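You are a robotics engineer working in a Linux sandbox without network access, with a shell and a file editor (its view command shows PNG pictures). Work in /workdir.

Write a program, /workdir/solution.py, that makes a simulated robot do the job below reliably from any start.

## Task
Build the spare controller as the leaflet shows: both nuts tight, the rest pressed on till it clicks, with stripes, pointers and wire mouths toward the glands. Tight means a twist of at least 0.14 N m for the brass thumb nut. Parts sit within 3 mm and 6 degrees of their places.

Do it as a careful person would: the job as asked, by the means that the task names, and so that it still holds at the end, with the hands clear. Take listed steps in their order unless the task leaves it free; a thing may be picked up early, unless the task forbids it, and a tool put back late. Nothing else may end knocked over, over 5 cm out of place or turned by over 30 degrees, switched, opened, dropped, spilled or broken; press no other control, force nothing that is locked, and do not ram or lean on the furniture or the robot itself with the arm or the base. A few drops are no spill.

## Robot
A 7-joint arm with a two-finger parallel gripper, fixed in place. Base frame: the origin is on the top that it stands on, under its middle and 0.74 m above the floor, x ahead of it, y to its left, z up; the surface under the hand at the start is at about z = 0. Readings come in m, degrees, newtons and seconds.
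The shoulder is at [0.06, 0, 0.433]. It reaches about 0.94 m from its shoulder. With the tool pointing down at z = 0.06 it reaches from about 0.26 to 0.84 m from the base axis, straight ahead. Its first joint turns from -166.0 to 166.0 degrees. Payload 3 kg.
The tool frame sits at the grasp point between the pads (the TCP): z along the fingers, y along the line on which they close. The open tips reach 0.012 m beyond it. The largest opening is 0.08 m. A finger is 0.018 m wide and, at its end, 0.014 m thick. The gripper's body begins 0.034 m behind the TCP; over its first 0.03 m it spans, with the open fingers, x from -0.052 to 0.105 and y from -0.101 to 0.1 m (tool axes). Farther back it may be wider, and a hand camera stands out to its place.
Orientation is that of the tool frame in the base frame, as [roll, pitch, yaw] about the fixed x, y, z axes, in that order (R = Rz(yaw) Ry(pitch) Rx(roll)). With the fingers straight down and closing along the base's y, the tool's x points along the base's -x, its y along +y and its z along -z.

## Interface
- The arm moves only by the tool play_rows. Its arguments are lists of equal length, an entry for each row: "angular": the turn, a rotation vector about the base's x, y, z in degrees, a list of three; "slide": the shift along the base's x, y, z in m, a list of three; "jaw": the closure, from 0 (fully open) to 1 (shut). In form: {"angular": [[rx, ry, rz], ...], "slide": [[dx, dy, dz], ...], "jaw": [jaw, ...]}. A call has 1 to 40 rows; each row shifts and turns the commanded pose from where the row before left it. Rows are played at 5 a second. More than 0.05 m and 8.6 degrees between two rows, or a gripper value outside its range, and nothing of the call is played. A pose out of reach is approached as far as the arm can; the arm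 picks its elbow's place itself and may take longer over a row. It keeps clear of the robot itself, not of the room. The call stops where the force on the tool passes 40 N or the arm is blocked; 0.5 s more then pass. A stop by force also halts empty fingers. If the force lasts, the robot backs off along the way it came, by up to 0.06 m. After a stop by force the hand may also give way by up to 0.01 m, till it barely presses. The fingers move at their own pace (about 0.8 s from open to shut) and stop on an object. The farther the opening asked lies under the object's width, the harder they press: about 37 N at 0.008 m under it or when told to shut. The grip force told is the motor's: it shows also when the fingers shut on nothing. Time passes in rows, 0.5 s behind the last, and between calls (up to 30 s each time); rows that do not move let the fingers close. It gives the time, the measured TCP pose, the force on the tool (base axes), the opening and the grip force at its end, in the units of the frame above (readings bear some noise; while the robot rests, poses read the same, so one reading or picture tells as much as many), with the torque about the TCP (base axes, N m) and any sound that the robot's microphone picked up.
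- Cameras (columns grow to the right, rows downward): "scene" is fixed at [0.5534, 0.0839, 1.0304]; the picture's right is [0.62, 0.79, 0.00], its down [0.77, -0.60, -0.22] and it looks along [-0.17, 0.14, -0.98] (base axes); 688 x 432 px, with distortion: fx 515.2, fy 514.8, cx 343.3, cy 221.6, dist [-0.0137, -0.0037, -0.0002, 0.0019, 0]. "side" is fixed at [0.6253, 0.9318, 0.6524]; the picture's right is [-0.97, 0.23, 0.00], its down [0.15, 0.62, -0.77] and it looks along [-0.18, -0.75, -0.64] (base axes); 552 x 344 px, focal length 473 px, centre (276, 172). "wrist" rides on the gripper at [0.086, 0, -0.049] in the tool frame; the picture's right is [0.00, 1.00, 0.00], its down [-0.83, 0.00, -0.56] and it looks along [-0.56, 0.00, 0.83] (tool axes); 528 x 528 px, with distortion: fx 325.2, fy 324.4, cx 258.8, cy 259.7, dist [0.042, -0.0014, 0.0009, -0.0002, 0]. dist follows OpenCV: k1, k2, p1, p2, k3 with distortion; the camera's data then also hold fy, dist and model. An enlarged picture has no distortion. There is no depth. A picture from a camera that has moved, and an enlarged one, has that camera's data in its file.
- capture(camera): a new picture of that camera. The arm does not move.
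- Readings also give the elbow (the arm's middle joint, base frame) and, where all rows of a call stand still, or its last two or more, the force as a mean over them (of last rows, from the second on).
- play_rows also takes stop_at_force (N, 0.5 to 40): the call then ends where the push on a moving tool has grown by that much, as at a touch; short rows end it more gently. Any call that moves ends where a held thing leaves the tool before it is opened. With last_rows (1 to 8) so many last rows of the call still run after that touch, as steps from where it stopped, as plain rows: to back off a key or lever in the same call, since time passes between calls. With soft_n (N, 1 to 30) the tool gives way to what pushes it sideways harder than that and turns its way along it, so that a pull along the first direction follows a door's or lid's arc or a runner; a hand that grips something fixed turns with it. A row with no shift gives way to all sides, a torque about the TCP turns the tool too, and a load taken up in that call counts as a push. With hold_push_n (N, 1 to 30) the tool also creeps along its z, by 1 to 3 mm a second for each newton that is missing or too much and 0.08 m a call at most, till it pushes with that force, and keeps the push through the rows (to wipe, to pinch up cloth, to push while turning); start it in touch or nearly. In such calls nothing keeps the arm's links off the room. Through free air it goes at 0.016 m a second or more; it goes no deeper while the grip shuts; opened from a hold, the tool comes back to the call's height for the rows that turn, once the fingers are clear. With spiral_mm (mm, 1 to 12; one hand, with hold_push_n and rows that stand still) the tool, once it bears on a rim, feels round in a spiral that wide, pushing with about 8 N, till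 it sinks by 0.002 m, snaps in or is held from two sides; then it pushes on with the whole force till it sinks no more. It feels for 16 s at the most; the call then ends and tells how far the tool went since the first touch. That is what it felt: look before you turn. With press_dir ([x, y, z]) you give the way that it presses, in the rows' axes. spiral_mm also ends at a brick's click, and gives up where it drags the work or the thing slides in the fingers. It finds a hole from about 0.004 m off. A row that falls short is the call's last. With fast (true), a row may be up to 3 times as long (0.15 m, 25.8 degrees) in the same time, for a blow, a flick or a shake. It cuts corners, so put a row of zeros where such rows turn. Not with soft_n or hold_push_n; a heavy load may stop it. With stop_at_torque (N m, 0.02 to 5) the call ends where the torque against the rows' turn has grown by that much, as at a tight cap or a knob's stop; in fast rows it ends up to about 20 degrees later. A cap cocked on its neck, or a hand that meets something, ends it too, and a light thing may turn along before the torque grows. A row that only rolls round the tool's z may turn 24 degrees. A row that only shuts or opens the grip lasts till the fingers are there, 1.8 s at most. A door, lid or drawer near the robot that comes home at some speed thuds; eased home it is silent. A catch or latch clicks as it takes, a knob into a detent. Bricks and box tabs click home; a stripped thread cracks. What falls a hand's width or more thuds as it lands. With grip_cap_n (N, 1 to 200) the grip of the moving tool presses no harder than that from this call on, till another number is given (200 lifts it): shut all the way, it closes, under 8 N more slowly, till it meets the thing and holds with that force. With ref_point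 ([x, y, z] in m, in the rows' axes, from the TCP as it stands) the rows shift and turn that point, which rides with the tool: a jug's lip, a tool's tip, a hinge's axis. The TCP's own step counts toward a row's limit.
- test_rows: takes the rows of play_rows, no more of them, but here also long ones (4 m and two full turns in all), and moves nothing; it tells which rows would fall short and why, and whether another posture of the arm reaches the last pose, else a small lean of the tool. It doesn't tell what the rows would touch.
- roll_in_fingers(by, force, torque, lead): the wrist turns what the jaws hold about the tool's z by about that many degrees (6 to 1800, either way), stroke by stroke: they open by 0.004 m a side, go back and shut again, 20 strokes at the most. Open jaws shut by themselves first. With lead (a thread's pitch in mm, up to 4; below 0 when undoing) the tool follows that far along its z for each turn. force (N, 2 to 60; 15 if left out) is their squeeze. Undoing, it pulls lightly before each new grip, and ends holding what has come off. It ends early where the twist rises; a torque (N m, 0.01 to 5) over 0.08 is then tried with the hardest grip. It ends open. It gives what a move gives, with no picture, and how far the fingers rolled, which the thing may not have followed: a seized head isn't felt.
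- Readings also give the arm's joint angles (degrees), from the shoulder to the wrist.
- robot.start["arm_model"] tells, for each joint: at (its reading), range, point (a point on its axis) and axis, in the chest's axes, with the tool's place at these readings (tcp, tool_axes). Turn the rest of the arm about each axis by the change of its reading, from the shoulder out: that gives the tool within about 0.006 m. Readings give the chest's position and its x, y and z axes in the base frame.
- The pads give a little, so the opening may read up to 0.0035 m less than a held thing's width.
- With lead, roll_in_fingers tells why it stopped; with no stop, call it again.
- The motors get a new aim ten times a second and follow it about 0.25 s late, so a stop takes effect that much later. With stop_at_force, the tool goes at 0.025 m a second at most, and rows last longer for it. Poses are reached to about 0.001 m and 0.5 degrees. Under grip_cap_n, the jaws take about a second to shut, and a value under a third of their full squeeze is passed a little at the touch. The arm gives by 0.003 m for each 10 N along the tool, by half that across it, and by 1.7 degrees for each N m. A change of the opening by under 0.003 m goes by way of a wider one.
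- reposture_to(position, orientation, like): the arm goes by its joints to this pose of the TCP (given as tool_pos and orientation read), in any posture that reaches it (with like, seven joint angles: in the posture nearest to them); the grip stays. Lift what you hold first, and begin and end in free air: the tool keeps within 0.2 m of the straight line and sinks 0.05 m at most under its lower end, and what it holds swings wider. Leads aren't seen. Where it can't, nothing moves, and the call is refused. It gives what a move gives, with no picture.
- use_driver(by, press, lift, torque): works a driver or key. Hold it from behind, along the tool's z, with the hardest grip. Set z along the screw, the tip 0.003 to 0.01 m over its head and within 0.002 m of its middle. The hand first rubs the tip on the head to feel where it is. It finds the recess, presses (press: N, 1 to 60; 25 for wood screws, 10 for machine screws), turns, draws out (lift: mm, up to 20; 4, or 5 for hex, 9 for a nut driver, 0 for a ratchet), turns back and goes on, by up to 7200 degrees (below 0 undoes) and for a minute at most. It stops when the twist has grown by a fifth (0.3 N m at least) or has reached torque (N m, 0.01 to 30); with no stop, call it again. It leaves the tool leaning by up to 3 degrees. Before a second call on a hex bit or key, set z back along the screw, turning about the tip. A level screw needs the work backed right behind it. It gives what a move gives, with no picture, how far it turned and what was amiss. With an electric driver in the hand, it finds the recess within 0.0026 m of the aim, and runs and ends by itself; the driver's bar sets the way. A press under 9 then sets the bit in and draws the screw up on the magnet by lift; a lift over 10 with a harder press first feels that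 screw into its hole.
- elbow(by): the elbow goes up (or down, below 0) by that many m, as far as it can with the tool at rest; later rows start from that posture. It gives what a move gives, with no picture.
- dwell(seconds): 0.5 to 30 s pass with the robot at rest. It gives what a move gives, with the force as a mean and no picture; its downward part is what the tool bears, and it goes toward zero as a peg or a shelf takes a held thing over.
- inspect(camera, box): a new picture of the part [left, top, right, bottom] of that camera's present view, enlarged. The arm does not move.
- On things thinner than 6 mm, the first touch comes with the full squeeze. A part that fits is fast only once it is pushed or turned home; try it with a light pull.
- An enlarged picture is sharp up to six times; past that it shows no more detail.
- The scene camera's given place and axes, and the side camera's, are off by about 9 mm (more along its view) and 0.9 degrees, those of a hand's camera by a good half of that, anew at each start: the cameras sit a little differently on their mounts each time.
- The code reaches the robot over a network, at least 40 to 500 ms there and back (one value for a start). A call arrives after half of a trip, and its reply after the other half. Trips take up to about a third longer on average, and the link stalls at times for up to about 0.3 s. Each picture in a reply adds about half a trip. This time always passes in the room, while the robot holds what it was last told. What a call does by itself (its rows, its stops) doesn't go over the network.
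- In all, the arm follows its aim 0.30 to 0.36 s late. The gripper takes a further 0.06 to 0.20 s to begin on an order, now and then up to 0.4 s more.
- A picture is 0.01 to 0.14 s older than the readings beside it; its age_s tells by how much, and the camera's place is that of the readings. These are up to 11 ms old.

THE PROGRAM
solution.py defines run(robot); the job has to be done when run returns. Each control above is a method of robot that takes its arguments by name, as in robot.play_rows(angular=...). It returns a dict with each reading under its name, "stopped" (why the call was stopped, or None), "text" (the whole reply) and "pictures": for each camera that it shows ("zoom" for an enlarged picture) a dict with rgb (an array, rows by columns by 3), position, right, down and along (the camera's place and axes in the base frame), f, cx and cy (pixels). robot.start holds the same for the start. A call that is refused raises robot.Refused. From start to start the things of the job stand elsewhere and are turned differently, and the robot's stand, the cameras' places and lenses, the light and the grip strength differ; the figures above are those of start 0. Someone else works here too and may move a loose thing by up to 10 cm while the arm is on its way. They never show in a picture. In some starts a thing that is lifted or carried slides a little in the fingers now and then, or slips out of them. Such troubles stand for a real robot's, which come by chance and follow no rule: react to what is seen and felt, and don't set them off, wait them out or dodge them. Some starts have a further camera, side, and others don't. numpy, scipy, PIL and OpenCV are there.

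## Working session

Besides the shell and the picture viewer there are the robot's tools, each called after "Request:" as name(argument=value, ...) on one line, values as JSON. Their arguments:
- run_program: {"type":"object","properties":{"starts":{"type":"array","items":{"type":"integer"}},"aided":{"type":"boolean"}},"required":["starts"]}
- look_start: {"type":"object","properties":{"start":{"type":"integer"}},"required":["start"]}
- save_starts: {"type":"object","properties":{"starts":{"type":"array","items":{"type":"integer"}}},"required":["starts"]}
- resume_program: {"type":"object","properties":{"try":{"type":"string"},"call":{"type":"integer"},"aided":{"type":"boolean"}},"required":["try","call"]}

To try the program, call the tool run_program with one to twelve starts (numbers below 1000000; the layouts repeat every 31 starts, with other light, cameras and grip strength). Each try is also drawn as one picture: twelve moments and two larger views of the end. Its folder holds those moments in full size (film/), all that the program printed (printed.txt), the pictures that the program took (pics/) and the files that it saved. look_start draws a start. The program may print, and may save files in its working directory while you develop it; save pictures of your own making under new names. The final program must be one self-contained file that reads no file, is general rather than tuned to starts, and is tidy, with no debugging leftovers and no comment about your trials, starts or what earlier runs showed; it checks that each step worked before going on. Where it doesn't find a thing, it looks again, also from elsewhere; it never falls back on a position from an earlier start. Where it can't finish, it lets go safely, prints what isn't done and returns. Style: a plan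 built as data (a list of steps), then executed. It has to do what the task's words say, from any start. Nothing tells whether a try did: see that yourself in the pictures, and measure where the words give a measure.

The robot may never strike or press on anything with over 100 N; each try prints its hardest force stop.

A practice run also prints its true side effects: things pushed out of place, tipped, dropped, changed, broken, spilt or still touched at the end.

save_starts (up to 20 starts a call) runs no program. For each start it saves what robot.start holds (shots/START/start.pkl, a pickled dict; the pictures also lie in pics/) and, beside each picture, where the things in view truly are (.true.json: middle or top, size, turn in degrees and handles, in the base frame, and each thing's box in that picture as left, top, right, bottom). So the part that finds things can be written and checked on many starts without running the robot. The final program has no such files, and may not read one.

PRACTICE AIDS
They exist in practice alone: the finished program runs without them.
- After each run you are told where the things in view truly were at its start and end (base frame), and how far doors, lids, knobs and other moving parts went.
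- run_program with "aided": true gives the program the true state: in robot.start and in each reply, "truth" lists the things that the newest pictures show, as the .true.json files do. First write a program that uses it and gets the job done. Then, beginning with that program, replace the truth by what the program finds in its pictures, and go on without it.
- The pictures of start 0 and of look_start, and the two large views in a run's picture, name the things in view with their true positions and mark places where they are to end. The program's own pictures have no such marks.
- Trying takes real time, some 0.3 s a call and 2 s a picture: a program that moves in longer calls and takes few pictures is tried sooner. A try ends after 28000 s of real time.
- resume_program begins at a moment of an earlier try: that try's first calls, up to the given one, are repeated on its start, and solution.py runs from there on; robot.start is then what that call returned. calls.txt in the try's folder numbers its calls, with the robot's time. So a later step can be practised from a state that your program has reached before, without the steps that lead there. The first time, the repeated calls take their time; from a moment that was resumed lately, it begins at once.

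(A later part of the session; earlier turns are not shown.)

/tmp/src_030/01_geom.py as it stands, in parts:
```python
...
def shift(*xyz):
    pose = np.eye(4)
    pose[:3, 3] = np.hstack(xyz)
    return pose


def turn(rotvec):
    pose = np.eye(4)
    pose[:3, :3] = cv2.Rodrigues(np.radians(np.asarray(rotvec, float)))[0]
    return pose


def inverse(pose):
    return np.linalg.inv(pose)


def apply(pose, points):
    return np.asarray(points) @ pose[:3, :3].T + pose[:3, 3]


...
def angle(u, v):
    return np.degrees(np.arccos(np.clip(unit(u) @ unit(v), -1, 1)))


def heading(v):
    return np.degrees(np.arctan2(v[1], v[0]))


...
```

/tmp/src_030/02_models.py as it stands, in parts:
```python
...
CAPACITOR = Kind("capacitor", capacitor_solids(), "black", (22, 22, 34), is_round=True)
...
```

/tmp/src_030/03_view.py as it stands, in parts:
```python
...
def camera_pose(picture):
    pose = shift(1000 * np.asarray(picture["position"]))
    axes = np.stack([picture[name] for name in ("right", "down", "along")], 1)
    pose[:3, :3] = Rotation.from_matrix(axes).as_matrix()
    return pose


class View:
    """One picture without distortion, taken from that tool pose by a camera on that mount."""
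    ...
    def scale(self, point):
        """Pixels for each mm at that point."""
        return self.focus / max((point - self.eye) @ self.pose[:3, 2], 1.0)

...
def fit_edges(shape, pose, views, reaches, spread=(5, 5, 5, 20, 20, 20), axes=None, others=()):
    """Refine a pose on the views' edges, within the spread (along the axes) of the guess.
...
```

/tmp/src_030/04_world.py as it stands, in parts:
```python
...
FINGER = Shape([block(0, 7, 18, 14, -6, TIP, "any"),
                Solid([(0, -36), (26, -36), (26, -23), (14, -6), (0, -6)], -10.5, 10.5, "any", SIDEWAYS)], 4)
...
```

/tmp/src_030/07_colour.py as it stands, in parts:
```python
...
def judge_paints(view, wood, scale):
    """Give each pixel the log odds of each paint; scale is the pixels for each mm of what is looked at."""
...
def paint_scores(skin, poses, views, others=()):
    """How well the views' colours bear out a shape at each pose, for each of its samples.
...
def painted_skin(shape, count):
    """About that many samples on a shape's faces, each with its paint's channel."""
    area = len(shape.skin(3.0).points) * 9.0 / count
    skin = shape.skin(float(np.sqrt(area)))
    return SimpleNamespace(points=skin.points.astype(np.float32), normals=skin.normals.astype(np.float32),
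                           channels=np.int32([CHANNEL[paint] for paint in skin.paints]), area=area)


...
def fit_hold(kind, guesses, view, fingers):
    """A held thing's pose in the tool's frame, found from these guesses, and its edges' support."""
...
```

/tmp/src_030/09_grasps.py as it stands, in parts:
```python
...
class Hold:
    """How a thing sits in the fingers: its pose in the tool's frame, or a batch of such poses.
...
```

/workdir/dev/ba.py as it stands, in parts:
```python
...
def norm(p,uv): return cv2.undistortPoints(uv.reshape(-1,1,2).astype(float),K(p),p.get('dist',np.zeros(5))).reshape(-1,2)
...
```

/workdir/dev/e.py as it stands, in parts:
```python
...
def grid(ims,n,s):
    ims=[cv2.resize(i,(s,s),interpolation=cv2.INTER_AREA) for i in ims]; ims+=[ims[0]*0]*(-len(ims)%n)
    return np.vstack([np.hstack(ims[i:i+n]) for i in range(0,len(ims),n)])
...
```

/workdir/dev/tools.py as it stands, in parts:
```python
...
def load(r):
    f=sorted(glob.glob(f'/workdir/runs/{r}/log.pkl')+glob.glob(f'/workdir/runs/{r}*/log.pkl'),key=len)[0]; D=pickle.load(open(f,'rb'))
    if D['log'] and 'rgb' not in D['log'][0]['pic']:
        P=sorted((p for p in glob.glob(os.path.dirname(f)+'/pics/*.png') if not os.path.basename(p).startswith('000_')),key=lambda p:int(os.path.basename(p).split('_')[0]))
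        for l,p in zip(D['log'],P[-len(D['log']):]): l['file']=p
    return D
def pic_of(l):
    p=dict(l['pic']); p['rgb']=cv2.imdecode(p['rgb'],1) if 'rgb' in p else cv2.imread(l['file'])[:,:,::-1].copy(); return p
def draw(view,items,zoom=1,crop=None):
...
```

```bash
cd /workdir/dev; cat > r4.py <<'E'
from e import *
ims=[]
for r in sys.argv[1:]:
    D=load(r)
    for i,l in enumerate(D['log']):
        if 'examine' in l['tag'] and l['load'] and l['load'][0]=='capacitor':
            p=pic_of(l); tool=camera_pose(p)@inverse(D['nominal']); v=View(p,tool,D['mount']); H=l['load'][1]
            if abs(Hold(CAPACITOR,H).lean)>35: continue
            judge_paints(v,D['wood'],v.scale(apply(tool@H,CAPACITOR.shape.middle))); v.pose=D['mount']
            fingers=[(FINGER,turn(Z*s)@shift(0,10.4,0)) for s in (0,180)]
            pose,sup=fit_hold(CAPACITOR,H[None],v,fingers); W=tool@pose
            T=[t for t in l['truth'] if 'capac' in t['name']]
            if not T: continue
            t=min(T,key=lambda t:np.linalg.norm(np.array(t['centre'])*1000-W[:3,3]))
            if t['tilt']>6: continue
            err=(t['yaw']-heading(W[:3,0])+180)%360-180; spins=np.arange(-30,31,5)
            axes=np.c_[np.cross(Y,pose[:3,2]),Y,pose[:3,2]]
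            F=[fit_edges(CAPACITOR.shape,pose@turn(Z*s),[v],(1,.6),(.3,.1,.3,.3,.5,2),axes,fingers) for s in spins]
            sc=np.array([(f[1]-.15).sum() for f in F]); col=paint_scores(painted_skin(CAPACITOR.shape,5000),[pose@turn(Z*s) for s in spins],[v],fingers).sum(1)
            side=angle(-pose[:3,1]*(1,1,0),X)
            print(r[-3:],l['n'],f'side {side:.0f} err {err:.0f} edge {spins[sc.argmax()]} {sc.max()/sc[6]:.2f} col {spins[col.argmax()]} {col.max()-col[6]:.0f}',np.int32(col-col[6]))
            if abs(err)>8 and len(ims)<8: ims.append(draw(v,[(CAPACITOR.shape,pose)]))
cv2.imwrite('/tmp/p.png',grid(ims,4,400))
E
export OMP_NUM_THREADS=1; python3 r4.py 030_start10{0,1,2,3,4,5,6}
```

```text
100 333 side 15 err 0 edge 0 1.00 col 0 0 [-699 -583 -474 -376 -229 -111    0 -113 -280 -455 -602 -753 -891]
100 393 side 75 err -0 edge 0 1.00 col 0 0 [-254 -208 -182 -130  -65  -15    0 -105 -206 -355 -538 -708 -910]
100 396 side 75 err -0 edge 0 1.00 col 0 0 [-382 -317 -274 -211 -123  -23    0  -86 -193 -319 -515 -658 -846]
101 285 side 15 err 0 edge 0 1.00 col 0 0 [-1223 -1013  -805  -587  -362  -159     0  -123  -277  -448  -573  -700  -800]
101 288 side 15 err -0 edge 5 1.01 col 0 0 [-1558 -1308 -1016  -759  -485  -225     0  -188  -409  -643  -844 -1030 -1188]
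101 327 side 157 err -8 edge -10 1.18 col -10 3 [-15 -18 -22  -9   2 -13   0 -49 -46 -60 -72 -73 -79]
101 350 side 120 err 13 edge -20 1.01 col 15 22 [-73 -43 -36  -2 -15   7   0  16  14  21   6   7  10]
101 357 side 121 err 15 edge 0 1.00 col 10 11 [-85 -55 -26 -22 -18  -6   0  -4  11   3 -12 -12 -14]
101 373 side 120 err 16 edge 15 1.03 col 25 3 [-81 -48 -17  -8  -7   0   0  -2  -3  -2 -15   2   0]
101 397 side 101 err -1 edge -5 1.05 col 5 5 [-365 -264 -197 -123  -60  -39    0    4  -10  -17   -3    1  -14]
102 279 side 150 err 15 edge -30 1.21 col 25 50 [-30  -7  -3   0   1   3   0   0  18  24  33  49  32]
102 281 side 149 err 17 edge -30 1.20 col 25 14 [-3 -1  2 12  6  3  0 -2  0  6  7 13  8]
102 302 side 146 err 11 edge 20 1.18 col -30 13 [13 11  7  9  8 -1  0  0 -1  0 -1 -6 -6]
102 347 side 15 err 0 edge 0 1.00 col 0 0 [-1437 -1254 -1028  -788  -532  -256     0  -202  -486  -788 -1068 -1336 -1603]
102 358 side 15 err -0 edge 5 1.00 col 0 0 [-1404 -1219 -1003  -776  -506  -236     0  -225  -532  -861 -1170 -1446 -1722]
102 382 side 30 err -0 edge 0 1.00 col 0 0 [-1523 -1242  -975  -718  -461  -229     0  -128  -266  -428  -566  -706  -842]
102 413 side 179 err 2 edge -20 1.01 col 0 0 [-48 -30 -16  -7 -14 -10   0  -7 -12 -15 -31 -44 -64]
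102 422 side 180 err 1 edge -5 1.01 col -10 6 [-26  -8 -16   2   6   4   0  -4   4 -29  -9 -47 -31]
102 448 side 79 err 1 edge 0 1.00 col 5 7 [-587 -455 -337 -239 -145  -79    0    6  -42  -61  -64  -80  -87]
103 280 side 15 err 0 edge 0 1.00 col 0 0 [-1060  -889  -725  -557  -364  -176     0   -81  -179  -290  -358  -428  -520]
103 282 side 15 err 0 edge 0 1.00 col 0 0 [-1404 -1171  -930  -693  -431  -209     0  -154  -364  -561  -741  -899 -1053]
103 457 side 15 err 0 edge 0 1.00 col 0 0 [-1496 -1234  -987  -745  -458  -204     0  -180  -413  -646  -837 -1020 -1199]
103 480 side 50 err -0 edge 0 1.00 col 0 0 [-523 -474 -403 -297 -193  -78    0 -131 -282 -415 -568 -734 -945]
104 362 side 122 err 12 edge 0 1.00 col 30 17 [-91 -57 -45 -19  -7  -6   0  -4   0  13   3  11  16]
104 369 side 122 err 8 edge -20 1.04 col 20 13 [-126  -76  -47  -17    2   -2    0    1    5    6   12   -3   -3]
104 371 side 123 err 7 edge 0 1.00 col 0 0 [-114  -81  -55  -18  -17  -10    0  -10   -3   -9  -12  -25  -14]
104 461 side 162 err 3 edge 0 1.00 col 0 0 [-39 -33 -38 -23 -39 -39   0 -22 -32 -18 -10 -23 -28]
104 471 side 160 err 5 edge 5 1.06 col 5 11 [-57 -54 -28 -42 -28  -9   0  10  -4   9 -20  -8 -17]
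104 496 side 140 err 1 edge 25 1.12 col 0 0 [-37 -29 -18 -24 -14  -5   0  -2 -18 -29 -34 -30 -55]
105 403 side 157 err -9 edge 30 1.08 col -15 18 [ -1   6  16  17   2  13   0 -17 -27 -34 -51 -66 -61]
105 469 side 165 err 0 edge 15 1.01 col -25 12 [  0  12   8  -5  -5  -2   0  -3  -1 -12  -9 -14 -13]
105 493 side 119 err 1 edge -5 1.04 col -20 17 [-23  13  16  -1   1  15   0   0  -3  -6 -16 -20 -37]
106 292 side 0 err -0 edge 5 1.01 col 0 0 [-1104  -947  -789  -606  -405  -216     0  -197  -406  -612  -826 -1002 -1150]
106 294 side 0 err -18 edge -15 2.16 col -20 903 [  420   668   903   817   559   264     0  -266  -541  -781 -1024 -1284 -1512]
106 301 side 0 err -16 edge -20 2.10 col -15 743 [  192   413   630   742   520   252     0  -244  -495  -723  -921 -1164 -1371]
106 303 side 0 err -16 edge -20 2.40 col -15 770 [  249   462   688   769   532   263     0  -232  -496  -718  -931 -1165 -1365]
106 311 side 0 err -16 edge -15 2.72 col -15 807 [  121   359   602   807   584   283     0  -277  -558  -804 -1044 -1287 -1510]
106 362 side 145 err -10 edge -10 1.03 col -25 30 [22 30 14 18  7  1  0  0 -6  0 -3 16  9]
106 368 side 146 err -10 edge -10 1.07 col -25 40 [20 39 23 12  7 -9  0  2  4  6 -6  2 19]
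106 383 side 145 err -7 edge -5 1.09 col -25 33 [26 33 28 19 30  8  0 12 11 14  6 20 13]
106 406 side 19 err 0 edge 0 1.00 col 0 0 [-1177  -988  -822  -625  -405  -209     0  -182  -457  -743 -1013 -1280 -1546]
106 445 side 105 err -0 edge -10 1.17 col 0 0 [-160 -134  -97  -63  -40  -22    0  -17  -20  -44  -49  -58  -73]
106 469 side 130 err -1 edge -10 1.10 col -10 19 [-16  -1   3  -2  18  12   0   6  -9 -32 -29 -19 -34]
```

```bash
cd /workdir; ls; wc -l src/*; cat mk; cat src/09_grasps.py
```

```text
dev
mk
pics
res
runs
shots
solution.py
src
start0
tab.py
   218 src/01_geom.py
   125 src/02_models.py
   178 src/03_view.py
    66 src/04_world.py
    72 src/05_kinematics.py
   157 src/06_arm.py
   347 src/07_colour.py
   358 src/08_scene.py
   290 src/09_grasps.py
   235 src/10_skills.py
   151 src/11_plan.py
  2197 total
#!/bin/sh
cat src/*.py "$@" > solution.py


# ---------------------------------------------------------------- holds and the choice of grasps

HOVER = 60  # how far above its goal the hand begins to come down
PAD = np.float32([(x, 0, z) for x in np.linspace(-9, 9, 13) for z in np.linspace(-5.3, TIP, 13)])
PAD_DEPTHS = np.min([9 - np.abs(PAD[:, 0]), TIP - PAD[:, 2], PAD[:, 2] + 5.3], 0)


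def above(tool, by=HOVER):
    return shift(0, 0, by) @ tool


def slants(cosines):
    return np.degrees(np.arccos(np.clip(cosines, -1, 1)))


class Hold:
    """How a thing sits in the fingers: its pose in the tool's frame, or a batch of such poses.

    lean is its turn about the closing line from upright, with its foot away from the camera;
    bite is how far the pads reach over it, and pivot the middle of where they touch.
    A hold that is given its width is a rough one: it will only do for setting the thing down."""

    def __init__(self, kind, pose, width=None):
        self.kind, self.pose, self.rough = kind, pose, width is not None
        middle, size = kind.handle
        self.width = width if self.rough else np.where(np.abs(pose[..., 1, 0]) > 0.7, size[0], size[1])[()]
        self.lean = np.degrees(np.arctan2(pose[..., 0, 2], -pose[..., 2, 2]))
        pad = carried(shift(-middle) @ inverse(pose), PAD)
        touching = (np.abs(pad) <= ((1.5, 1.5, size[2] / 2) if kind.is_round else size / 2)).all(-1)
        shares = touching / np.maximum(touching.sum(-1, keepdims=True, dtype=np.float32), 1)
        self.bite, self.pivot = (touching * PAD_DEPTHS).max(-1), shares @ PAD
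        spread = np.sqrt(np.maximum(0, shares @ (PAD ** 2).sum(1) - (self.pivot ** 2).sum(-1)))
        aside = np.linalg.norm((shares[..., None] * pad[..., :2]).sum(-2), axis=-1)
        self.weakness = 0.4 * np.maximum(0, 7 - self.bite) + 0.4 * np.maximum(0, 4.5 - spread) + aside / 3

    def swivelled(self, by):
        """The hold once the thing has turned by that much about the pivot."""
        turns = np.broadcast_to(np.eye(4), (*np.shape(by), 4, 4)).copy()
        turns[..., :3, :3] = Rotation.from_rotvec(np.multiply.outer(by, Y), degrees=True).as_matrix()
        turns[..., :3, 3] = self.pivot - (turns[..., :3, :3] @ self.pivot[..., None])[..., 0]
        return Hold(self.kind, turns @ self.pose)


def sunk(terrain, tools, openings, margin):
    """How far the hand, that far open, is too low at each pose to keep that margin from everything."""
    depths = terrain.sunk(tools, PALM_POINTS, 7)
    for side in (-1, 1):
        fingers = tools.copy()
        fingers[:, :3, 3] += side * tools[:, :3, 1] * np.reshape(openings, (-1, 1)) / 2
        depths = np.maximum(depths, terrain.sunk(fingers, FINGER_POINTS * (1, side, 1), margin))
    return depths


def ways_round(kind, seats):
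    """All poses in which a thing of that kind can take these seats."""
    return np.array([seat @ turn(Z * spin) for seat in seats for spin in range(0, 360, kind.alike or 90)]).reshape(-1, 4, 4)


class Planner:
    """Chooses grasps and what follows them by costs; an infinite cost means that it can't be done."""

    GAPS = ((6, 2, 0), (4, 1, 1), (2.3, 0, 3))  # from each pad to the thing, the margin from others, the cost
    ROUGH_GAPS = ((11, 1, 0.5), (6, 1, 0), (2.5, 0, 2))
    REACHES = np.array([shift(aside, 0, down) @ turn(Y * tilt) @ shift(0, 0, -3.5) for tilt in (-30, -15, 0, 15, 30, 45)
                        for aside in range(-15, 16, 3) for down in range(-18, 7, 3)])
    ROUGH_REACHES = np.array([turn(Z * side) @ shift(aside, 0, 0) @ pointing_down(0, tilt) for side in range(0, 360, 10)
                              for tilt in (-30, -15, 0, 15, 30, 42) for aside in (-8, -4, 0, 4, 8)])
    WALL_SPOTS = np.array([flat(*spot) for spot in (
        (72, -WALL, -90), (-73, -WALL, -90), *((x, WALL, 90) for x in (-70, -35, 0, 35, 70)),
        *((96 * side, y, 90 - 90 * side) for side in (-1, 1) for y in (-40, 0, 40)))])
    TILTS = np.arange(-30, 46, 3)
    SWIVEL, HOLDER, TABLE, ROUGH = 2, 5, 12, 6  # the costs of these detours

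    def __init__(self, scene):
        self.scene, self.failed = scene, []

    def strain(self, tools, costs):
        """The costs with the arm's strain at these poses and above them, and their nearness to unknown things and to failures."""
        costs, possible = costs.copy(), np.flatnonzero(costs < np.inf)
        for failed in self.failed:
            alike = (np.abs(tools[:, :3, 1] @ failed[:3, 1]) > 0.95) & (tools[:, :3, 2] @ failed[:3, 2] > 0.95)
            costs += 5 * (alike & (np.linalg.norm(tools[:, :3, 3] - failed[:3, 3], axis=1) < 15))
        if len(possible):
            coarse = np.round(tools[possible, :3] * (30, 30, 30, 0.1)).reshape(-1, 12)
            _, first, group = np.unique(coarse, axis=0, return_index=True, return_inverse=True)
            some = tools[possible[first]]
            (low, one), (high, other) = map(self.scene.arm.kinematics.solve, (some, above(some)))
            strains = np.where(np.abs(low - high).max(1) < 60, one + other, np.inf) / 2
            strains += np.minimum(sunk(Terrain([], self.scene.bench.heights), some, 30, 2), 60) / 3
            costs[possible] += strains[group.ravel()]
        return costs

    def farness(self, tools):
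        return np.array([np.dot(gap(tool, self.scene.arm.pose), (1 / 400, 1 / 200)) for tool in tools])

    def handiest(self, tools, costs):
        return tools[(self.strain(tools, costs) + self.farness(tools)).argmin()]

    def grasp_costs(self, tools, costs):
        return self.strain(tools, costs + slants(-tools[:, 2, 2]) / 20)

    def grasps(self, thing):
        """Tool poses from which the pads can close squarely on a thing, with the gap beside each pad and the costs."""
        kind, middle, tools = thing.kind, apply(thing.pose, thing.kind.handle[0]), [np.zeros((0, 4, 4))]
        for azimuth in range(0, 360, 10 if kind.is_round else 90):
            closing = (thing.pose @ turn(Z * azimuth))[:3, 0]
            if abs(closing[2]) < 0.45:
                frame, ahead = shift(middle), unit(np.cross(Z, closing))
                frame[:3, :3] = np.c_[ahead, closing, np.cross(ahead, closing)]
                hold = Hold(kind, inverse(frame @ self.REACHES) @ thing.pose)
                tools.append(frame @ self.REACHES[(hold.bite > 2) & (hold.weakness < hold.weakness.min() + 2.5)])
        tools = np.concatenate(tools)
        terrain, found = self.scene.terrain(*[thing] * (kind in PARTS)), []
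        widths = Hold(kind, inverse(tools) @ thing.pose).width
        closed, up = sunk(terrain, tools, widths + 2.5, 0), unit(Z - tools[:, :3, 1] * tools[:, 2, 1:2])
        left = closed < 20
        for spare, margin, cost in self.GAPS:
            raised = tools[left]
            lifts = np.maximum(closed[left], sunk(terrain, raised, widths[left] + 2 * spare, margin))
            raised[:, :3, 3] += up[left] * (lifts / up[left, 2])[:, None]
            found.append((raised, np.full(len(raised), spare), np.full(len(raised), cost)))
            left[left] = lifts > closed[left] + 0.5
        tools, spares, costs = map(np.concatenate, zip(*found))
        hold = Hold(kind, inverse(tools) @ thing.pose)
        costs = self.grasp_costs(tools, np.where(hold.bite > 2, costs + hold.weakness, np.inf))
        order = np.argsort(costs)[:np.isfinite(costs).sum()]
        keep = order[np.sort(np.unique(np.round(tools[order, :3] * (20, 20, 20, 0.6)), axis=0, return_index=True)[1])[:1000]]
        return tools[keep], spares[keep], costs[keep]

    def rough_grasp(self, thing):
        """The best grasp from any side, for a part in a tight place; it may turn as the fingers close."""
        kind, skin = thing.kind, thing.kind.shape.skin(2.5).points
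        body = np.r_[skin, kind.shape.edges.points[::3]]
        body = apply(thing.pose, body[body[:, 2] > -0.1])

        def spans(tools, depth):
            """From where to where the body lies between the pads, less that much of their tips."""
            across, along, down = carried(inverse(tools), body).transpose(2, 0, 1)
            between = (np.abs(across) < 8.5) & (down < TIP - depth)
            return np.where(between, along, 99).min(1), np.where(between, along, -99).max(1)

        tools = shift(thing.centre) @ self.ROUGH_REACHES
        low, high = spans(tools, -99)
        tools[:, :3, 3] += tools[:, :3, 1] * ((low + high) / 2)[:, None]
        widths, terrain, found = high - low, self.scene.terrain(), []
        closed = sunk(self.scene.terrain(thing), tools, widths, 0)
        along = np.abs(tools[:, :3, 1] @ thing.pose[:3, :3])
        askew = slants(np.maximum(along[:, 2], np.hypot(*along[:, :2].T) if kind.is_round else along[:, :2].max(1)))
        for spare, margin, cost in self.ROUGH_GAPS:
            raised = tools.copy()
            raised[:, 2, 3] += np.maximum(closed, sunk(terrain, tools, widths + 2 * spare, margin))
            full = np.ptp(spans(raised, -99), axis=0) - 1.0
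            bite = sum(-np.subtract(*spans(raised, depth)) > full for depth in range(1, 8))
            aside = np.abs(carried(inverse(raised), [thing.centre])[:, 0, 0])
            costs = np.where((bite >= 3) & (aside < 11), cost + 0.8 * (7 - bite) + aside / 3 + askew / 8, np.inf)
            found.append((raised, np.full(len(tools), spare), costs))
        tools, spares, costs = map(np.concatenate, zip(*found))
        costs = self.grasp_costs(tools, costs)
        possible = costs < np.inf
        costs[possible] += self.restings(kind, inverse(tools[possible]) @ thing.pose).min(-1)
        best = costs.argmin()
        hold = Hold(kind, inverse(tools[best]) @ thing.pose, widths[best % len(widths)])
        return SimpleNamespace(thing=thing, cost=costs[best] + self.ROUGH, hold=hold, spare=spares[best])

    def seatings(self, hold, seats, terrain):
        """The cost of bringing a held thing to each of these poses, for each hold of a batch."""
        tools = (seats @ inverse(hold.pose).reshape(-1, 1, 4, 4)).reshape(-1, 4, 4)
        lean, width, weakness = (np.repeat(one, len(seats)) for one in (hold.lean, hold.width, hold.weakness))
        costs, upright = np.full(len(tools), np.inf), (np.abs(lean) < 33) & (not hold.rough)
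        lack = sunk(terrain, tools[upright], width[upright] + 4, 1)
        tight = np.minimum(sunk(terrain, tools[upright], width[upright] + 6, 3), 4) / 4
        costs[upright] = np.where(lack < 3.5, lack + tight, np.inf)
        return self.strain(tools, costs + np.abs(lean) / 10 + weakness).reshape(np.size(hold.lean), len(seats))

    def sockets(self, kind):
        """The poses in which a part can be parked in its holder."""
        holder, places = HOLDERS.get(kind, (None, ()))
        sockets = [thing.pose @ shift(x, 0, 14) for thing in self.scene.of(holder) for x in places]
        free = [socket for socket in sockets
                if all(np.linalg.norm(part.centre - apply(socket, kind.centre)) > 24 for part in self.scene.of(*PARTS))]
        return np.array([socket @ turn(Z * spin) for socket in free for spin in (0, 180)]).reshape(-1, 4, 4)

    def restings(self, kind, poses):
        """For each pose of a thing in the fingers: the cost of setting it on the table with the hand at each tilt."""
        x, y, z = np.moveaxis(np.array([pointing_down(0, tilt)[2] for tilt in self.TILTS]) @ poses, -1, 0)[:3]
        flank = np.hypot(x, y) if kind.is_round else np.maximum(np.abs(x), np.abs(y))
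        faces = (np.inf, 0, 8) if kind in HOLDERS else (0, 3, 8) if len(kind.pins) else (0, 9, 18)  # up, flank, down
        return (slants(np.stack([z, flank, -z], -1)) / 5 + faces).min(-1) + np.abs(self.TILTS) / 30

    def choices(self, hold, seats, *without):
        """For each hold of a batch: the costs of each seat, each socket in a holder, the table and a swivel."""
        board, table = self.scene.terrain(*without, ground=POST + SOCKET), self.scene.terrain(*without)
        detour, sockets = bool(len(seats)), self.sockets(hold.kind)

        def standings(one):
            return self.seatings(one, seats, board), self.seatings(one, sockets, table) + detour * self.HOLDER

        swivels, lean = np.full((np.size(hold.lean), 1), np.inf), np.ravel(hold.lean)
        leaning = (lean > 8) & (lean < 108)
        if detour and len(hold.kind.pins) and leaning.any() and not hold.rough:
            upright = Hold(hold.kind, hold.pose.reshape(-1, 4, 4)[leaning]).swivelled(lean[leaning])
            swivels[leaning, 0] = np.hstack(standings(upright)).min(1) + self.SWIVEL + np.maximum(0, lean[leaning] - 95) / 4
        restings = self.restings(hold.kind, hold.pose).reshape(-1, len(self.TILTS))
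        return (*standings(hold), restings + detour * self.TABLE, swivels)

    def grasp_for(self, thing, seats):
        """The best grasp for taking a thing to one of the seats, or just away."""
        tools, spares, costs = self.grasps(thing)
        grasp, detour = SimpleNamespace(thing=thing, cost=np.inf), bool(len(seats)) * self.TABLE
        if len(tools):
            poses = inverse(tools) @ thing.pose
            costs += np.hstack(self.choices(Hold(thing.kind, poses), seats, thing)).min(1)
            best = costs.argmin()
            grasp = SimpleNamespace(thing=thing, cost=costs[best], hold=Hold(thing.kind, poses[best]), spare=spares[best])
        if thing.kind in PARTS and grasp.cost > self.ROUGH + detour:
            rough = self.rough_grasp(thing)
            rough.cost += detour
            grasp = min(grasp, rough, key=lambda one: one.cost)
        return grasp

    def swivel_path(self, hold):
        """Tool poses that turn a loosely held part upright with its pins against the case's wall, or None."""
        scene, turned, paths, costs = self.scene, np.linspace(0, hold.lean + 6, 19), [], []
        poses, terrain, others = hold.swivelled(turned).pose, scene.terrain(), scene.terrain(scene.case)
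        for slant in (45, 55, 65, 75):  # the part's lean against the room at the first touch
            tilts = np.clip(hold.lean - turned, 0, np.clip(hold.lean - slant, 0, 45))
            tools = np.array([pointing_down(0, tilt) for tilt in tilts])
            pins, depths = carried(tools @ poses, hold.kind.pins), 5 + np.maximum(0, hold.lean - turned - tilts) / 13
            lever = apply(tools[0], hold.pivot)[2] - pins[0, pins[0, :, 0].argmin(), 2]
            cost = 0.7 * max(0, 8 - lever) + (slant - 45) / 20 if lever > 3 else np.inf
            tools[:, 0, 3], tools[:, 2, 3] = -1 - pins[..., 0].min(1), RIM - depths - pins[..., 2].max(1)
            steps = np.r_[0, :19, 18]
            tools = tools[steps]
            tools[[0, -1], 0, 3] += 5
            for path in scene.case.pose @ self.WALL_SPOTS[:, None] @ tools:
                lacks = np.maximum(sunk(terrain, path, hold.width, 1), others.sunk(path @ poses[steps], hold.kind.shape.corners, 4))
                lifts = np.minimum(lacks, depths[steps] - 4.5)
                path[:, 2, 3] += lifts
                paths.append(path)
                costs.append(cost + lacks.max() if (lacks - lifts).max() < 2.5 else np.inf)
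        stages = np.array(paths)[:, ::10].reshape(-1, 4, 4)
        costs = self.strain(stages, np.repeat(costs, 3)).reshape(-1, 3).mean(1)
        joints = scene.arm.kinematics.solve(stages)[0].reshape(-1, 3, 7)
        costs += np.where(np.ptp(joints, axis=1).max(1) < 90, np.abs(joints[:, 0] - scene.arm.joints).max(1) / 200, np.inf)
        return paths[costs.argmin()] if costs.min() < np.inf else None

    def stroke(self, spot):
        """The pose at a spot from which the open hand can roll farthest clockwise, and how far that is."""
        tools = np.array([shift(spot) @ pointing_down(side) for side in range(0, 360, 24)])
        joints, strains = self.scene.arm.kinematics.solve(tools)
        room = sunk(self.scene.terrain(*self.scene.of(NUT)), tools, 30, 0) < 1
        usable = room & (strains < np.inf) & (joints[:, 6] > self.scene.arm.kinematics.low[6] + 19)
        runs = [list(run) for good, run in itertools.groupby(np.argsort(joints[:, 6]), lambda n: usable[n]) if good]
        longest = max(runs, key=len, default=())
        if len(longest) < 3:
            raise Unreachable("the hand has no room to turn the nut")
        return tools[longest[0]], 24 * (len(longest) - 1)

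    def next_move(self, hold, seats, swivels):
        """What is best done with a load that has been swivelled so often: the way's name and the tool's poses."""
        seating, parking, resting, swivelling = (costs.ravel() for costs in self.choices(hold, seats))
        least = min(costs.min(initial=np.inf) for costs in (seating, parking, resting))
        path = self.swivel_path(hold) if swivelling[0] + 2.5 * swivels < least else None
        if path is not None:
            return "swivel", path
        for way, places, costs in (("seat", seats, seating), ("holder", self.sockets(hold.kind), parking)):
            if costs.min(initial=np.inf) == least:
                tools = places @ inverse(hold.pose)
                return way, tools[[(costs + self.farness(tools)).argmin()]]
        return "table", [self.scene.arm.pose]

    def resting_place(self, hold):
        """The tool's pose for setting a held thing down on a clear piece of the table."""
        scene, bench, costs = self.scene, self.scene.bench, self.restings(hold.kind, hold.pose)
        terrain = scene.terrain()
        free = bench.bare & bench.top & (terrain.under(bench.places, 0) < 1)
        room = bench.STEP * cv2.distanceTransform(np.uint8(free), cv2.DIST_L2, 5) - hold.kind.shape.radius
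        merits = np.minimum(room, 70) - np.abs(np.hypot(*bench.places[..., :2].transpose(2, 0, 1)) - 520) / 8
        merits -= np.linalg.norm(bench.places - scene.case.centre, axis=2) / 15 + 8 * scene.chance.random(room.shape)
        spots = bench.places.reshape(-1, 3)[np.argsort(20 * np.maximum(0, 10 - room) - merits, axis=None)[:200:25]]
        tilts = np.argsort(costs)[:8]
        ways = np.array([pointing_down(side, self.TILTS[tilt]) for tilt in tilts for side in range(0, 360, 30)])
        points = carried(ways @ hold.pose, hold.kind.shape.corners)
        ways[:, :3, 3] = -np.c_[points[..., :2].mean(1), points[..., 2].min(1)]
        tools = np.concatenate([shift(spot) @ ways for spot in spots])
        lack = sunk(terrain, tools, hold.width + 10, 2)
        tools[:, 2, 3] += lack
        return self.handiest(tools, lack + np.tile(costs[tilts].repeat(12), len(spots)))
```

```bash
cd /workdir; cat src/10_skills.py src/11_plan.py
```

```text
# ---------------------------------------------------------------- handling

def in_seat(kind, pose, seat):
    """Whether a thing at that pose is home in a seat. Pins set a part's turn, so it only has to be the right way round."""
    x, y, z = apply(inverse(seat), pose[:3, 3])
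    level = angle(pose[:3, 2], seat[:3, 2]) < 4.5
    return np.hypot(x, y) < 3.2 and abs(z) < 2.2 and level and unlikeness(kind, pose, seat) < (20 if len(kind.pins) else 5.5)


def on_stud(_, pose, seat):
    x, y, z = apply(inverse(seat), pose[:3, 3])
    return np.hypot(x, y) < 4 and z < 9 and angle(pose[:3, 2], seat[:3, 2]) < 12


class Fitter:
    """Takes things up, turns them and puts them in their places."""

    LIGHT, GENTLE, FIRM = 4, 15, 200  # limits of the grip: for a swivel, for a rough hold, and none
    PRESS, HARD_PRESS = 24, 32  # the forces with which a part is pressed home: in the fingers, and under their tips
    TIGHT, NUT_GRIP = 0.18, 30  # the twist for a nut in N m, and a grip that slips before the thread could suffer

    def __init__(self, robot):
        self.arm = Arm(robot)
        self.scene = Scene(self.arm)
        self.planner = Planner(self.scene)
        self.clicks = []  # the seats in which a part was heard to click home

    def clicked(self, seat):
        return any(gap(seat, other)[0] < 8 for other in self.clicks)

    def forget_click(self, place):
        self.clicks = [seat for seat in self.clicks if gap(seat, place)[0] > 8]

    def go_over(self, tool):
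        try:
            self.scene.go(above(tool))
        except Unreachable:
            self.planner.failed.append(tool)
            raise

    def come_down(self, tool, short):
        """From above, stop that far short of a pose and get exactly over it."""
        if self.arm.feel(above(tool, short), 5, 4) > 3:
            self.planner.failed.append(tool)
            raise Trouble("something is under the hand")
        self.arm.settle(above(tool, short))

    def close_on(self, thing, hold, spare):
        """Lower the open fingers round a thing and shut them; tell whether they hold it."""
        arm, tool = self.arm, thing.pose @ inverse(hold.pose)
        self.come_down(tool, 30)
        if arm.feel(tool, 4, 2) > 3:
            return False
        if arm.stopped:
            arm.rise(0.8)
        arm.grip(0, self.GENTLE if hold.rough else self.FIRM)
        square = -4 < arm.opening - hold.width < 2.5
        if not (square or thing.kind in PARTS and 5 < arm.opening < hold.width + 2 * spare - 1):
            arm.grip(hold.width + 2 * spare)
            return False
        pose = shift(apply(inverse(arm.pose), tool[:3, 3]) * (1, 0, 1)) @ hold.pose
        arm.load = Hold(thing.kind, pose, None if square and not hold.rough else arm.opening)
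        return True

    def pick(self, grasp):
        arm, scene, thing, hold = self.arm, self.scene, grasp.thing, grasp.hold
        self.go_over(thing.pose @ inverse(hold.pose))
        arm.grip(hold.width + 2 * grasp.spare)
        scene.confirm(thing)
        if not self.close_on(thing, hold, grasp.spare):
            self.planner.failed.append(thing.pose @ inverse(hold.pose))
            scene.lose(thing, "wasn't caught by the fingers")
        scene.things.remove(thing)
        self.forget_click(thing.pose)
        arm.rise(12, step=4)
        plate, outward = Terrain([(PLATE.bulk, np.eye(4))]), unit(thing.centre * (1, 1, 0))
        corners = apply(thing.pose, thing.kind.shape.corners)
        clear = next(by for by in itertools.count(0, 5) if plate.under(corners + by * outward, 6).max() < 50)
        if clear:  # it lies partly under the robot's plate
            arm.glide(above(arm.aim, 15), shift(clear * outward) @ above(arm.aim, 15), step=5, stop_at_force=5)
        arm.rise(HOVER - 12, step=12)

    def examine(self, sure=True):
        """Bring the hold up to date. It turns rough if it isn't square, or if it is neither seen nor sure."""
        arm, kind = self.arm, self.arm.load.kind
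        pose, support = self.scene.measure_hold()
        hold = Hold(kind, pose if support > 0.18 else arm.load.pose)
        known = (sure or support > 0.18) and abs(arm.opening + 1 - hold.width) < 3.5
        arm.load = hold if known else Hold(kind, hold.pose, arm.opening)

    def swivel(self, path):
        """Turn the load upright in a light grip by stroking its pins against the case's wall."""
        arm, lean = self.arm, self.arm.load.lean
        self.come_down(path[0], 0)
        arm.grip(0, self.LIGHT)
        jammed = not arm.glide(*path[1:], step=5, bend=5, stop_at_force=10) and "force" in arm.stopped
        arm.grip(0, self.FIRM)
        arm.load = arm.load.swivelled(0 if jammed else lean)
        arm.rise(HOVER, step=12)
        self.examine(sure=False)
        if jammed:  # that may have twisted it between the pads
            arm.load = Hold(arm.load.kind, arm.load.pose, arm.opening)
        if jammed or arm.load.lean > max(lean / 2, 20):
            self.planner.failed.append(path[0])

    def let_go(self, spare):
        """Open the fingers by that much on each side and lift the hand; the load is then a thing on its own."""
        arm = self.arm
        arm.relax()
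        thing, width, arm.load = self.scene.add(arm.load.kind, arm.pose @ arm.load.pose), arm.load.width, None
        arm.grip(max(width, arm.opening) + 2 * spare)
        arm.rise(24, step=4)
        arm.rise(HOVER - 24, step=12)
        return thing

    def set_down(self):
        """Put the load on a clear piece of the table."""
        arm, tool = self.arm, self.planner.resting_place(self.arm.load)
        self.go_over(tool)
        arm.feel(above(tool, 14 if arm.load.rough else 8), 4, 4)
        if not arm.stopped:
            arm.feel(above(tool, -6), 2.5, 1)
        self.scene.restudy(self.let_go(5))

    def enter(self, seat, within):
        """Lower the load into or onto its seat, feeling for the way in; tell whether it got that near."""
        arm, hold = self.arm, self.arm.load
        tool = seat @ inverse(hold.pose)
        self.come_down(tool, hold.kind.entry + 3)
        if arm.feel(above(tool, -1), 4, 1) > within:
            arm.play(arm.STILL.repeat(3, 0), hold_push_n=10, spiral_mm=4, press_dir=[0, 0, -1])
            arm.aim = arm.pose
        x, y, z = arm.pose[:3, 3] - tool[:3, 3]
        return -3 < z < within and np.hypot(x, y) < 4.5

    def press_in(self, seat):
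        """Enter the load and press it down; tell whether it clicked or at least stayed firm in the fingers."""
        arm, hold = self.arm, self.arm.load
        arm.clicked, level = False, (seat @ inverse(hold.pose))[2, 3]
        self.forget_click(seat)
        entered = self.enter(seat, hold.kind.entry - 2)
        if entered and not arm.clicked:
            arm.feel(above(arm.aim, level - 11 - arm.aim[2, 3]), self.PRESS, 1)
            arm.relax()
        self.clicks += [seat] * arm.clicked
        return arm.clicked or entered and arm.pose[2, 3] > level - 2

    def bring(self, seats, put):
        """Get the load into one of the seats by that means and return the seat, or else park it or set it down."""
        arm, scene, examined, holder, swivels, misses = self.arm, self.scene, False, None, 0, 0
        for _ in range(14):
            way, tools = self.planner.next_move(arm.load, seats, swivels)
            kind, place = arm.load.kind, tools[0] @ arm.load.pose
            if way == "table" or misses == 3:
                break
            if way == "holder" and not holder:
                holder = scene.of(HOLDERS[kind][0])[0]
                scene.restudy(holder)
            elif not (examined and max(gap(above(tools[0]), arm.pose)) < 10):
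                self.go_over(tools[0])
                self.examine()
                examined = True
            elif way == "swivel":
                self.swivel(tools)
                examined, swivels = False, swivels + 1
            elif way == "seat" and put(place):
                return place
            elif way == "holder" and self.enter(place, kind.entry - 3):
                return scene.restudy(self.let_go(4))
            else:
                arm.rise(30, step=6)
                if misses:
                    self.planner.failed.append(tools[0])
                examined, misses = False, misses + 1
        return self.set_down()

    def fetch(self, things, seats=(), put=None):
        """Take up the handiest of these things and bring it to a seat, which is returned, or out of the way."""
        seats = ways_round(things[0].kind, seats)
        grasp = min((self.planner.grasp_for(thing, seats) for thing in things), key=lambda grasp: grasp.cost)
        if np.linalg.norm(grasp.thing.centre - self.scene.case.centre) > 350:
            self.scene.scout(grasp.thing.centre)
            grasp = self.planner.grasp_for(grasp.thing, seats)
        if grasp.cost == np.inf:
            self.scene.lose(grasp.thing, "leaves the fingers no room")
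        self.pick(grasp)
        return self.bring(seats, put)

    def press_with_tips(self, part, seat):
        """Press a part home with the shut fingers."""
        arm, top = self.arm, apply(seat, Z * (part.kind.size[2] + TIP))
        tools = np.array([shift(top) @ pointing_down(side) for side in range(0, 360, 15)])
        terrain = self.scene.terrain(part)
        tool = self.planner.handiest(tools, sunk(terrain, tools, 0, 1) + sunk(terrain, tools, 0, 4) / 10)
        self.go_over(tool)
        arm.grip(0, self.FIRM)
        self.come_down(tool, part.kind.entry + 6)
        arm.clicked = False
        arm.feel(above(tool, -13), self.HARD_PRESS, 1)
        self.clicks += [seat] * arm.clicked
        arm.glide(above(tool), step=6)

    def screw(self, seat):
        """Run down the nut that sits on its stud, stroke by stroke; tell whether it got tight."""
        arm, (tool, stroke), resisted = self.arm, self.planner.stroke(apply(seat, 23.5 * Z)), 0
        self.go_over(tool)
        arm.grip(30)
        self.come_down(tool, 0)
        for _ in range(3300 // stroke + 2):
            arm.roll(-stroke, 0, self.NUT_GRIP, stop_at_torque=self.TIGHT)
            if not 15 < arm.opening < 22:
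                break
            resisted += "torque" in arm.stopped or arm.torque[2] > 0.16
            arm.roll((heading(tool[:3, 0]) - heading(arm.aim[:3, 0]) + 20) % 360 - 20, 30)
            if resisted == 2:
                break
        arm.grip(30)
        arm.rise(HOVER, step=8)
        return resisted == 2

    def sits(self, thing, seat, count=2):
        """Whether new views show a thing in its seat; a doubt is put to more views. A thing not near it is lost."""
        scene, kind, views = self.scene, thing.kind, []
        looks = scene.looks(apply(seat, kind.shape.middle), 250, 2 * kind.shape.radius + 30, slant=40)
        for _ in range(2):
            views += itertools.islice(looks, count)
            pose, seen = fit_seated(kind, seat, views, scene.around(thing.centre, but=thing))
            if seen and in_seat(kind, pose, seat):
                break
        if not seen:
            scene.lose(thing, "isn't in its place")
        thing.pose = pose
        return in_seat(kind, pose, seat)


# ---------------------------------------------------------------- the job

class Job(Fitter):
    """The steps of the leaflet. Each either ends with its work checked or raises Trouble."""

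    ATTEMPTS = 10

    def take_stock(self):
        self.scene.take_stock()

    def on_site(self):
        """The loose parts that lie in the case or on the board."""
        sites = [(inverse(site.pose), (96, 65) if site.kind is CASE else (83, 52)) for site in self.scene.of(CASE, BOARD)]
        return [part for part in self.scene.loose(*PARTS)
                if any((np.abs(apply(back, part.centre)[:2]) < half).all() for back, half in sites)]

    def supply(self, kind, seats, put, is_in=in_seat):
        """Get a loose thing of that kind into one of the seats, clearing the site for it; return it and its seat."""
        scene = self.scene
        for _ in range(12):
            for thing, seat in itertools.product(scene.loose(kind), seats):
                if is_in(kind, thing.pose, seat):
                    return thing, seat
            if strays := [part for part in self.on_site() if part.kind is not kind]:
                self.fetch(strays)
                continue
            if not scene.loose(kind):
                scene.search_table()
            if not scene.loose(kind):
                raise Trouble(f"no {kind.name} is to be seen")
            if kind is BOARD:
                scene.restudy(scene.loose(BOARD)[0])
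            seat = self.fetch(self.on_site() or scene.loose(kind), seats, put)
            if seat is not None:
                return self.let_go(2.2 if put == self.press_in else 4), seat
        raise Trouble(f"no way was found to get the {kind.name} into its place")

    def free_seats(self, kind, places):
        seats = [self.scene.of(BOARD)[0].pose @ shift(place) for place in places]
        taken = [part.seat for part in self.scene.of(kind) if not part.loose]
        return [seat for seat in seats if all(gap(seat, other)[0] > 8 for other in taken)]

    def set_board(self):
        board, seat = self.supply(BOARD, [self.scene.case.pose @ shift(0, 0, POST)], lambda seat: self.enter(seat, 3))
        if not self.sits(board, seat, 3):
            raise Trouble("the board doesn't lie on its posts")
        board.seat = seat

    def fasten(self, kind, *places):
        while seats := self.free_seats(kind, places):
            nut, seat = self.supply(kind, seats, lambda seat: self.enter(seat, 7), on_stud)
            tight = self.screw(seat)
            if not (self.sits(nut, seat) and tight):
                raise Trouble("the nut isn't tight on the board")
            nut.seat = seat

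    def check_board(self):
        """Measure the board where the nuts have left it."""
        board = self.scene.of(BOARD)[0]
        views = self.scene.look(4, board.centre, 250, 240, spin=2)
        pose, seen = fit_seated(BOARD, board.pose, views, self.scene.around(board.centre, but=board))
        if not (seen and in_seat(BOARD, pose, board.seat)):
            raise Trouble("the board isn't seen on its posts")
        board.pose = pose

    def press_on(self, kind, *places):
        while seats := self.free_seats(kind, places):
            part, seat = self.supply(kind, seats, self.press_in)
            if not (self.clicked(seat) and self.sits(part, seat)):
                self.press_with_tips(part, seat)
                if not self.sits(part, seat):
                    raise Trouble(f"the {kind.name} doesn't sit in its place")
            if not self.clicked(seat):
                self.fetch([part])
                raise Trouble(f"the {kind.name} didn't click and was taken off again")
            part.seat = seat

    def check_parts(self, *steps):
        """Look the pressed parts over, and do these steps again for any that has left its seat."""
        scene = self.scene
        views = scene.look(3, scene.of(BOARD)[0].centre + 10 * Z, 230, 190)
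        for part in [part for part in scene.of(*PARTS) if not part.loose and part.kind is not NUT]:
            pose, seen = fit_seated(part.kind, part.seat, views, scene.around(part.centre, but=part))
            if not (seen and in_seat(part.kind, pose, part.seat)):
                seat, part.seat = part.seat, None
                part.seat = seat if self.sits(part, seat) else None
        for step in steps:
            step.action(self, *step.arguments)

    def recover(self, place):
        """Get the hand empty, and look again at what lies round the place of a trouble."""
        place = self.arm.pose[:3, 3] if place is None else place
        if self.arm.load:
            self.set_down()
        if self.scene.case:
            self.scene.search_round(place)

    def perform(self, step):
        """Do a step, recovering from what goes wrong; tell whether it got done."""
        trouble = None
        for _ in range(self.ATTEMPTS):
            try:
                if trouble:
                    self.recover(getattr(trouble, "place", None))
                step.action(self, *step.arguments)
                return True
            except (Trouble, self.arm.robot.Refused) as new:
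                print(f"{step.title}: {new}")
                trouble = new.with_traceback(None)
        return False

    def withdraw(self):
        """Leave the hand empty and high above the table."""
        for _ in range(4):
            with contextlib.suppress(Trouble):
                if self.arm.load:
                    self.set_down()
                self.scene.go(turn(Z * heading(self.arm.pose[:3, 3])) @ shift(430, 0, 330) @ pointing_down(180), slack=40)
                return


def step(title, action, *arguments):
    return SimpleNamespace(title=title, action=action, arguments=arguments)


PRESSINGS = [  # places are in the board's frame
    step("both capacitors", Job.press_on, CAPACITOR, (-36, 33, SOCKET), (-4, 33, SOCKET)),
    step("relay", Job.press_on, RELAY, (-52, -2, SOCKET)),
    step("fuse", Job.press_on, FUSE, (38, 0, SOCKET)),
    step("two-way plug", Job.press_on, PLUGS[2], (-50, -36, SOCKET)),
    step("three-way plug", Job.press_on, PLUGS[3], (-12, -36, SOCKET)),
    step("four-way plug", Job.press_on, PLUGS[4], (32, -36, SOCKET)),
    step("both knobs", Job.press_on, KNOB, (34, 34, 10.5), (66, 34, 10.5)),
]
PLAN = [
    step("find the things", Job.take_stock),
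    step("board onto the studs", Job.set_board),
    step("both nuts tight", Job.fasten, NUT, *((x, y, 2) for x, y in STUDS)),
    step("check of the board", Job.check_board),
    *PRESSINGS,
    step("last check", Job.check_parts, *PRESSINGS),
]


def run(robot):
    job = Job(robot)
    left = list(itertools.dropwhile(job.perform, PLAN))
    job.withdraw()
    print("Not done: " + "; ".join(step.title for step in left) if left else "The controller is built.")
```

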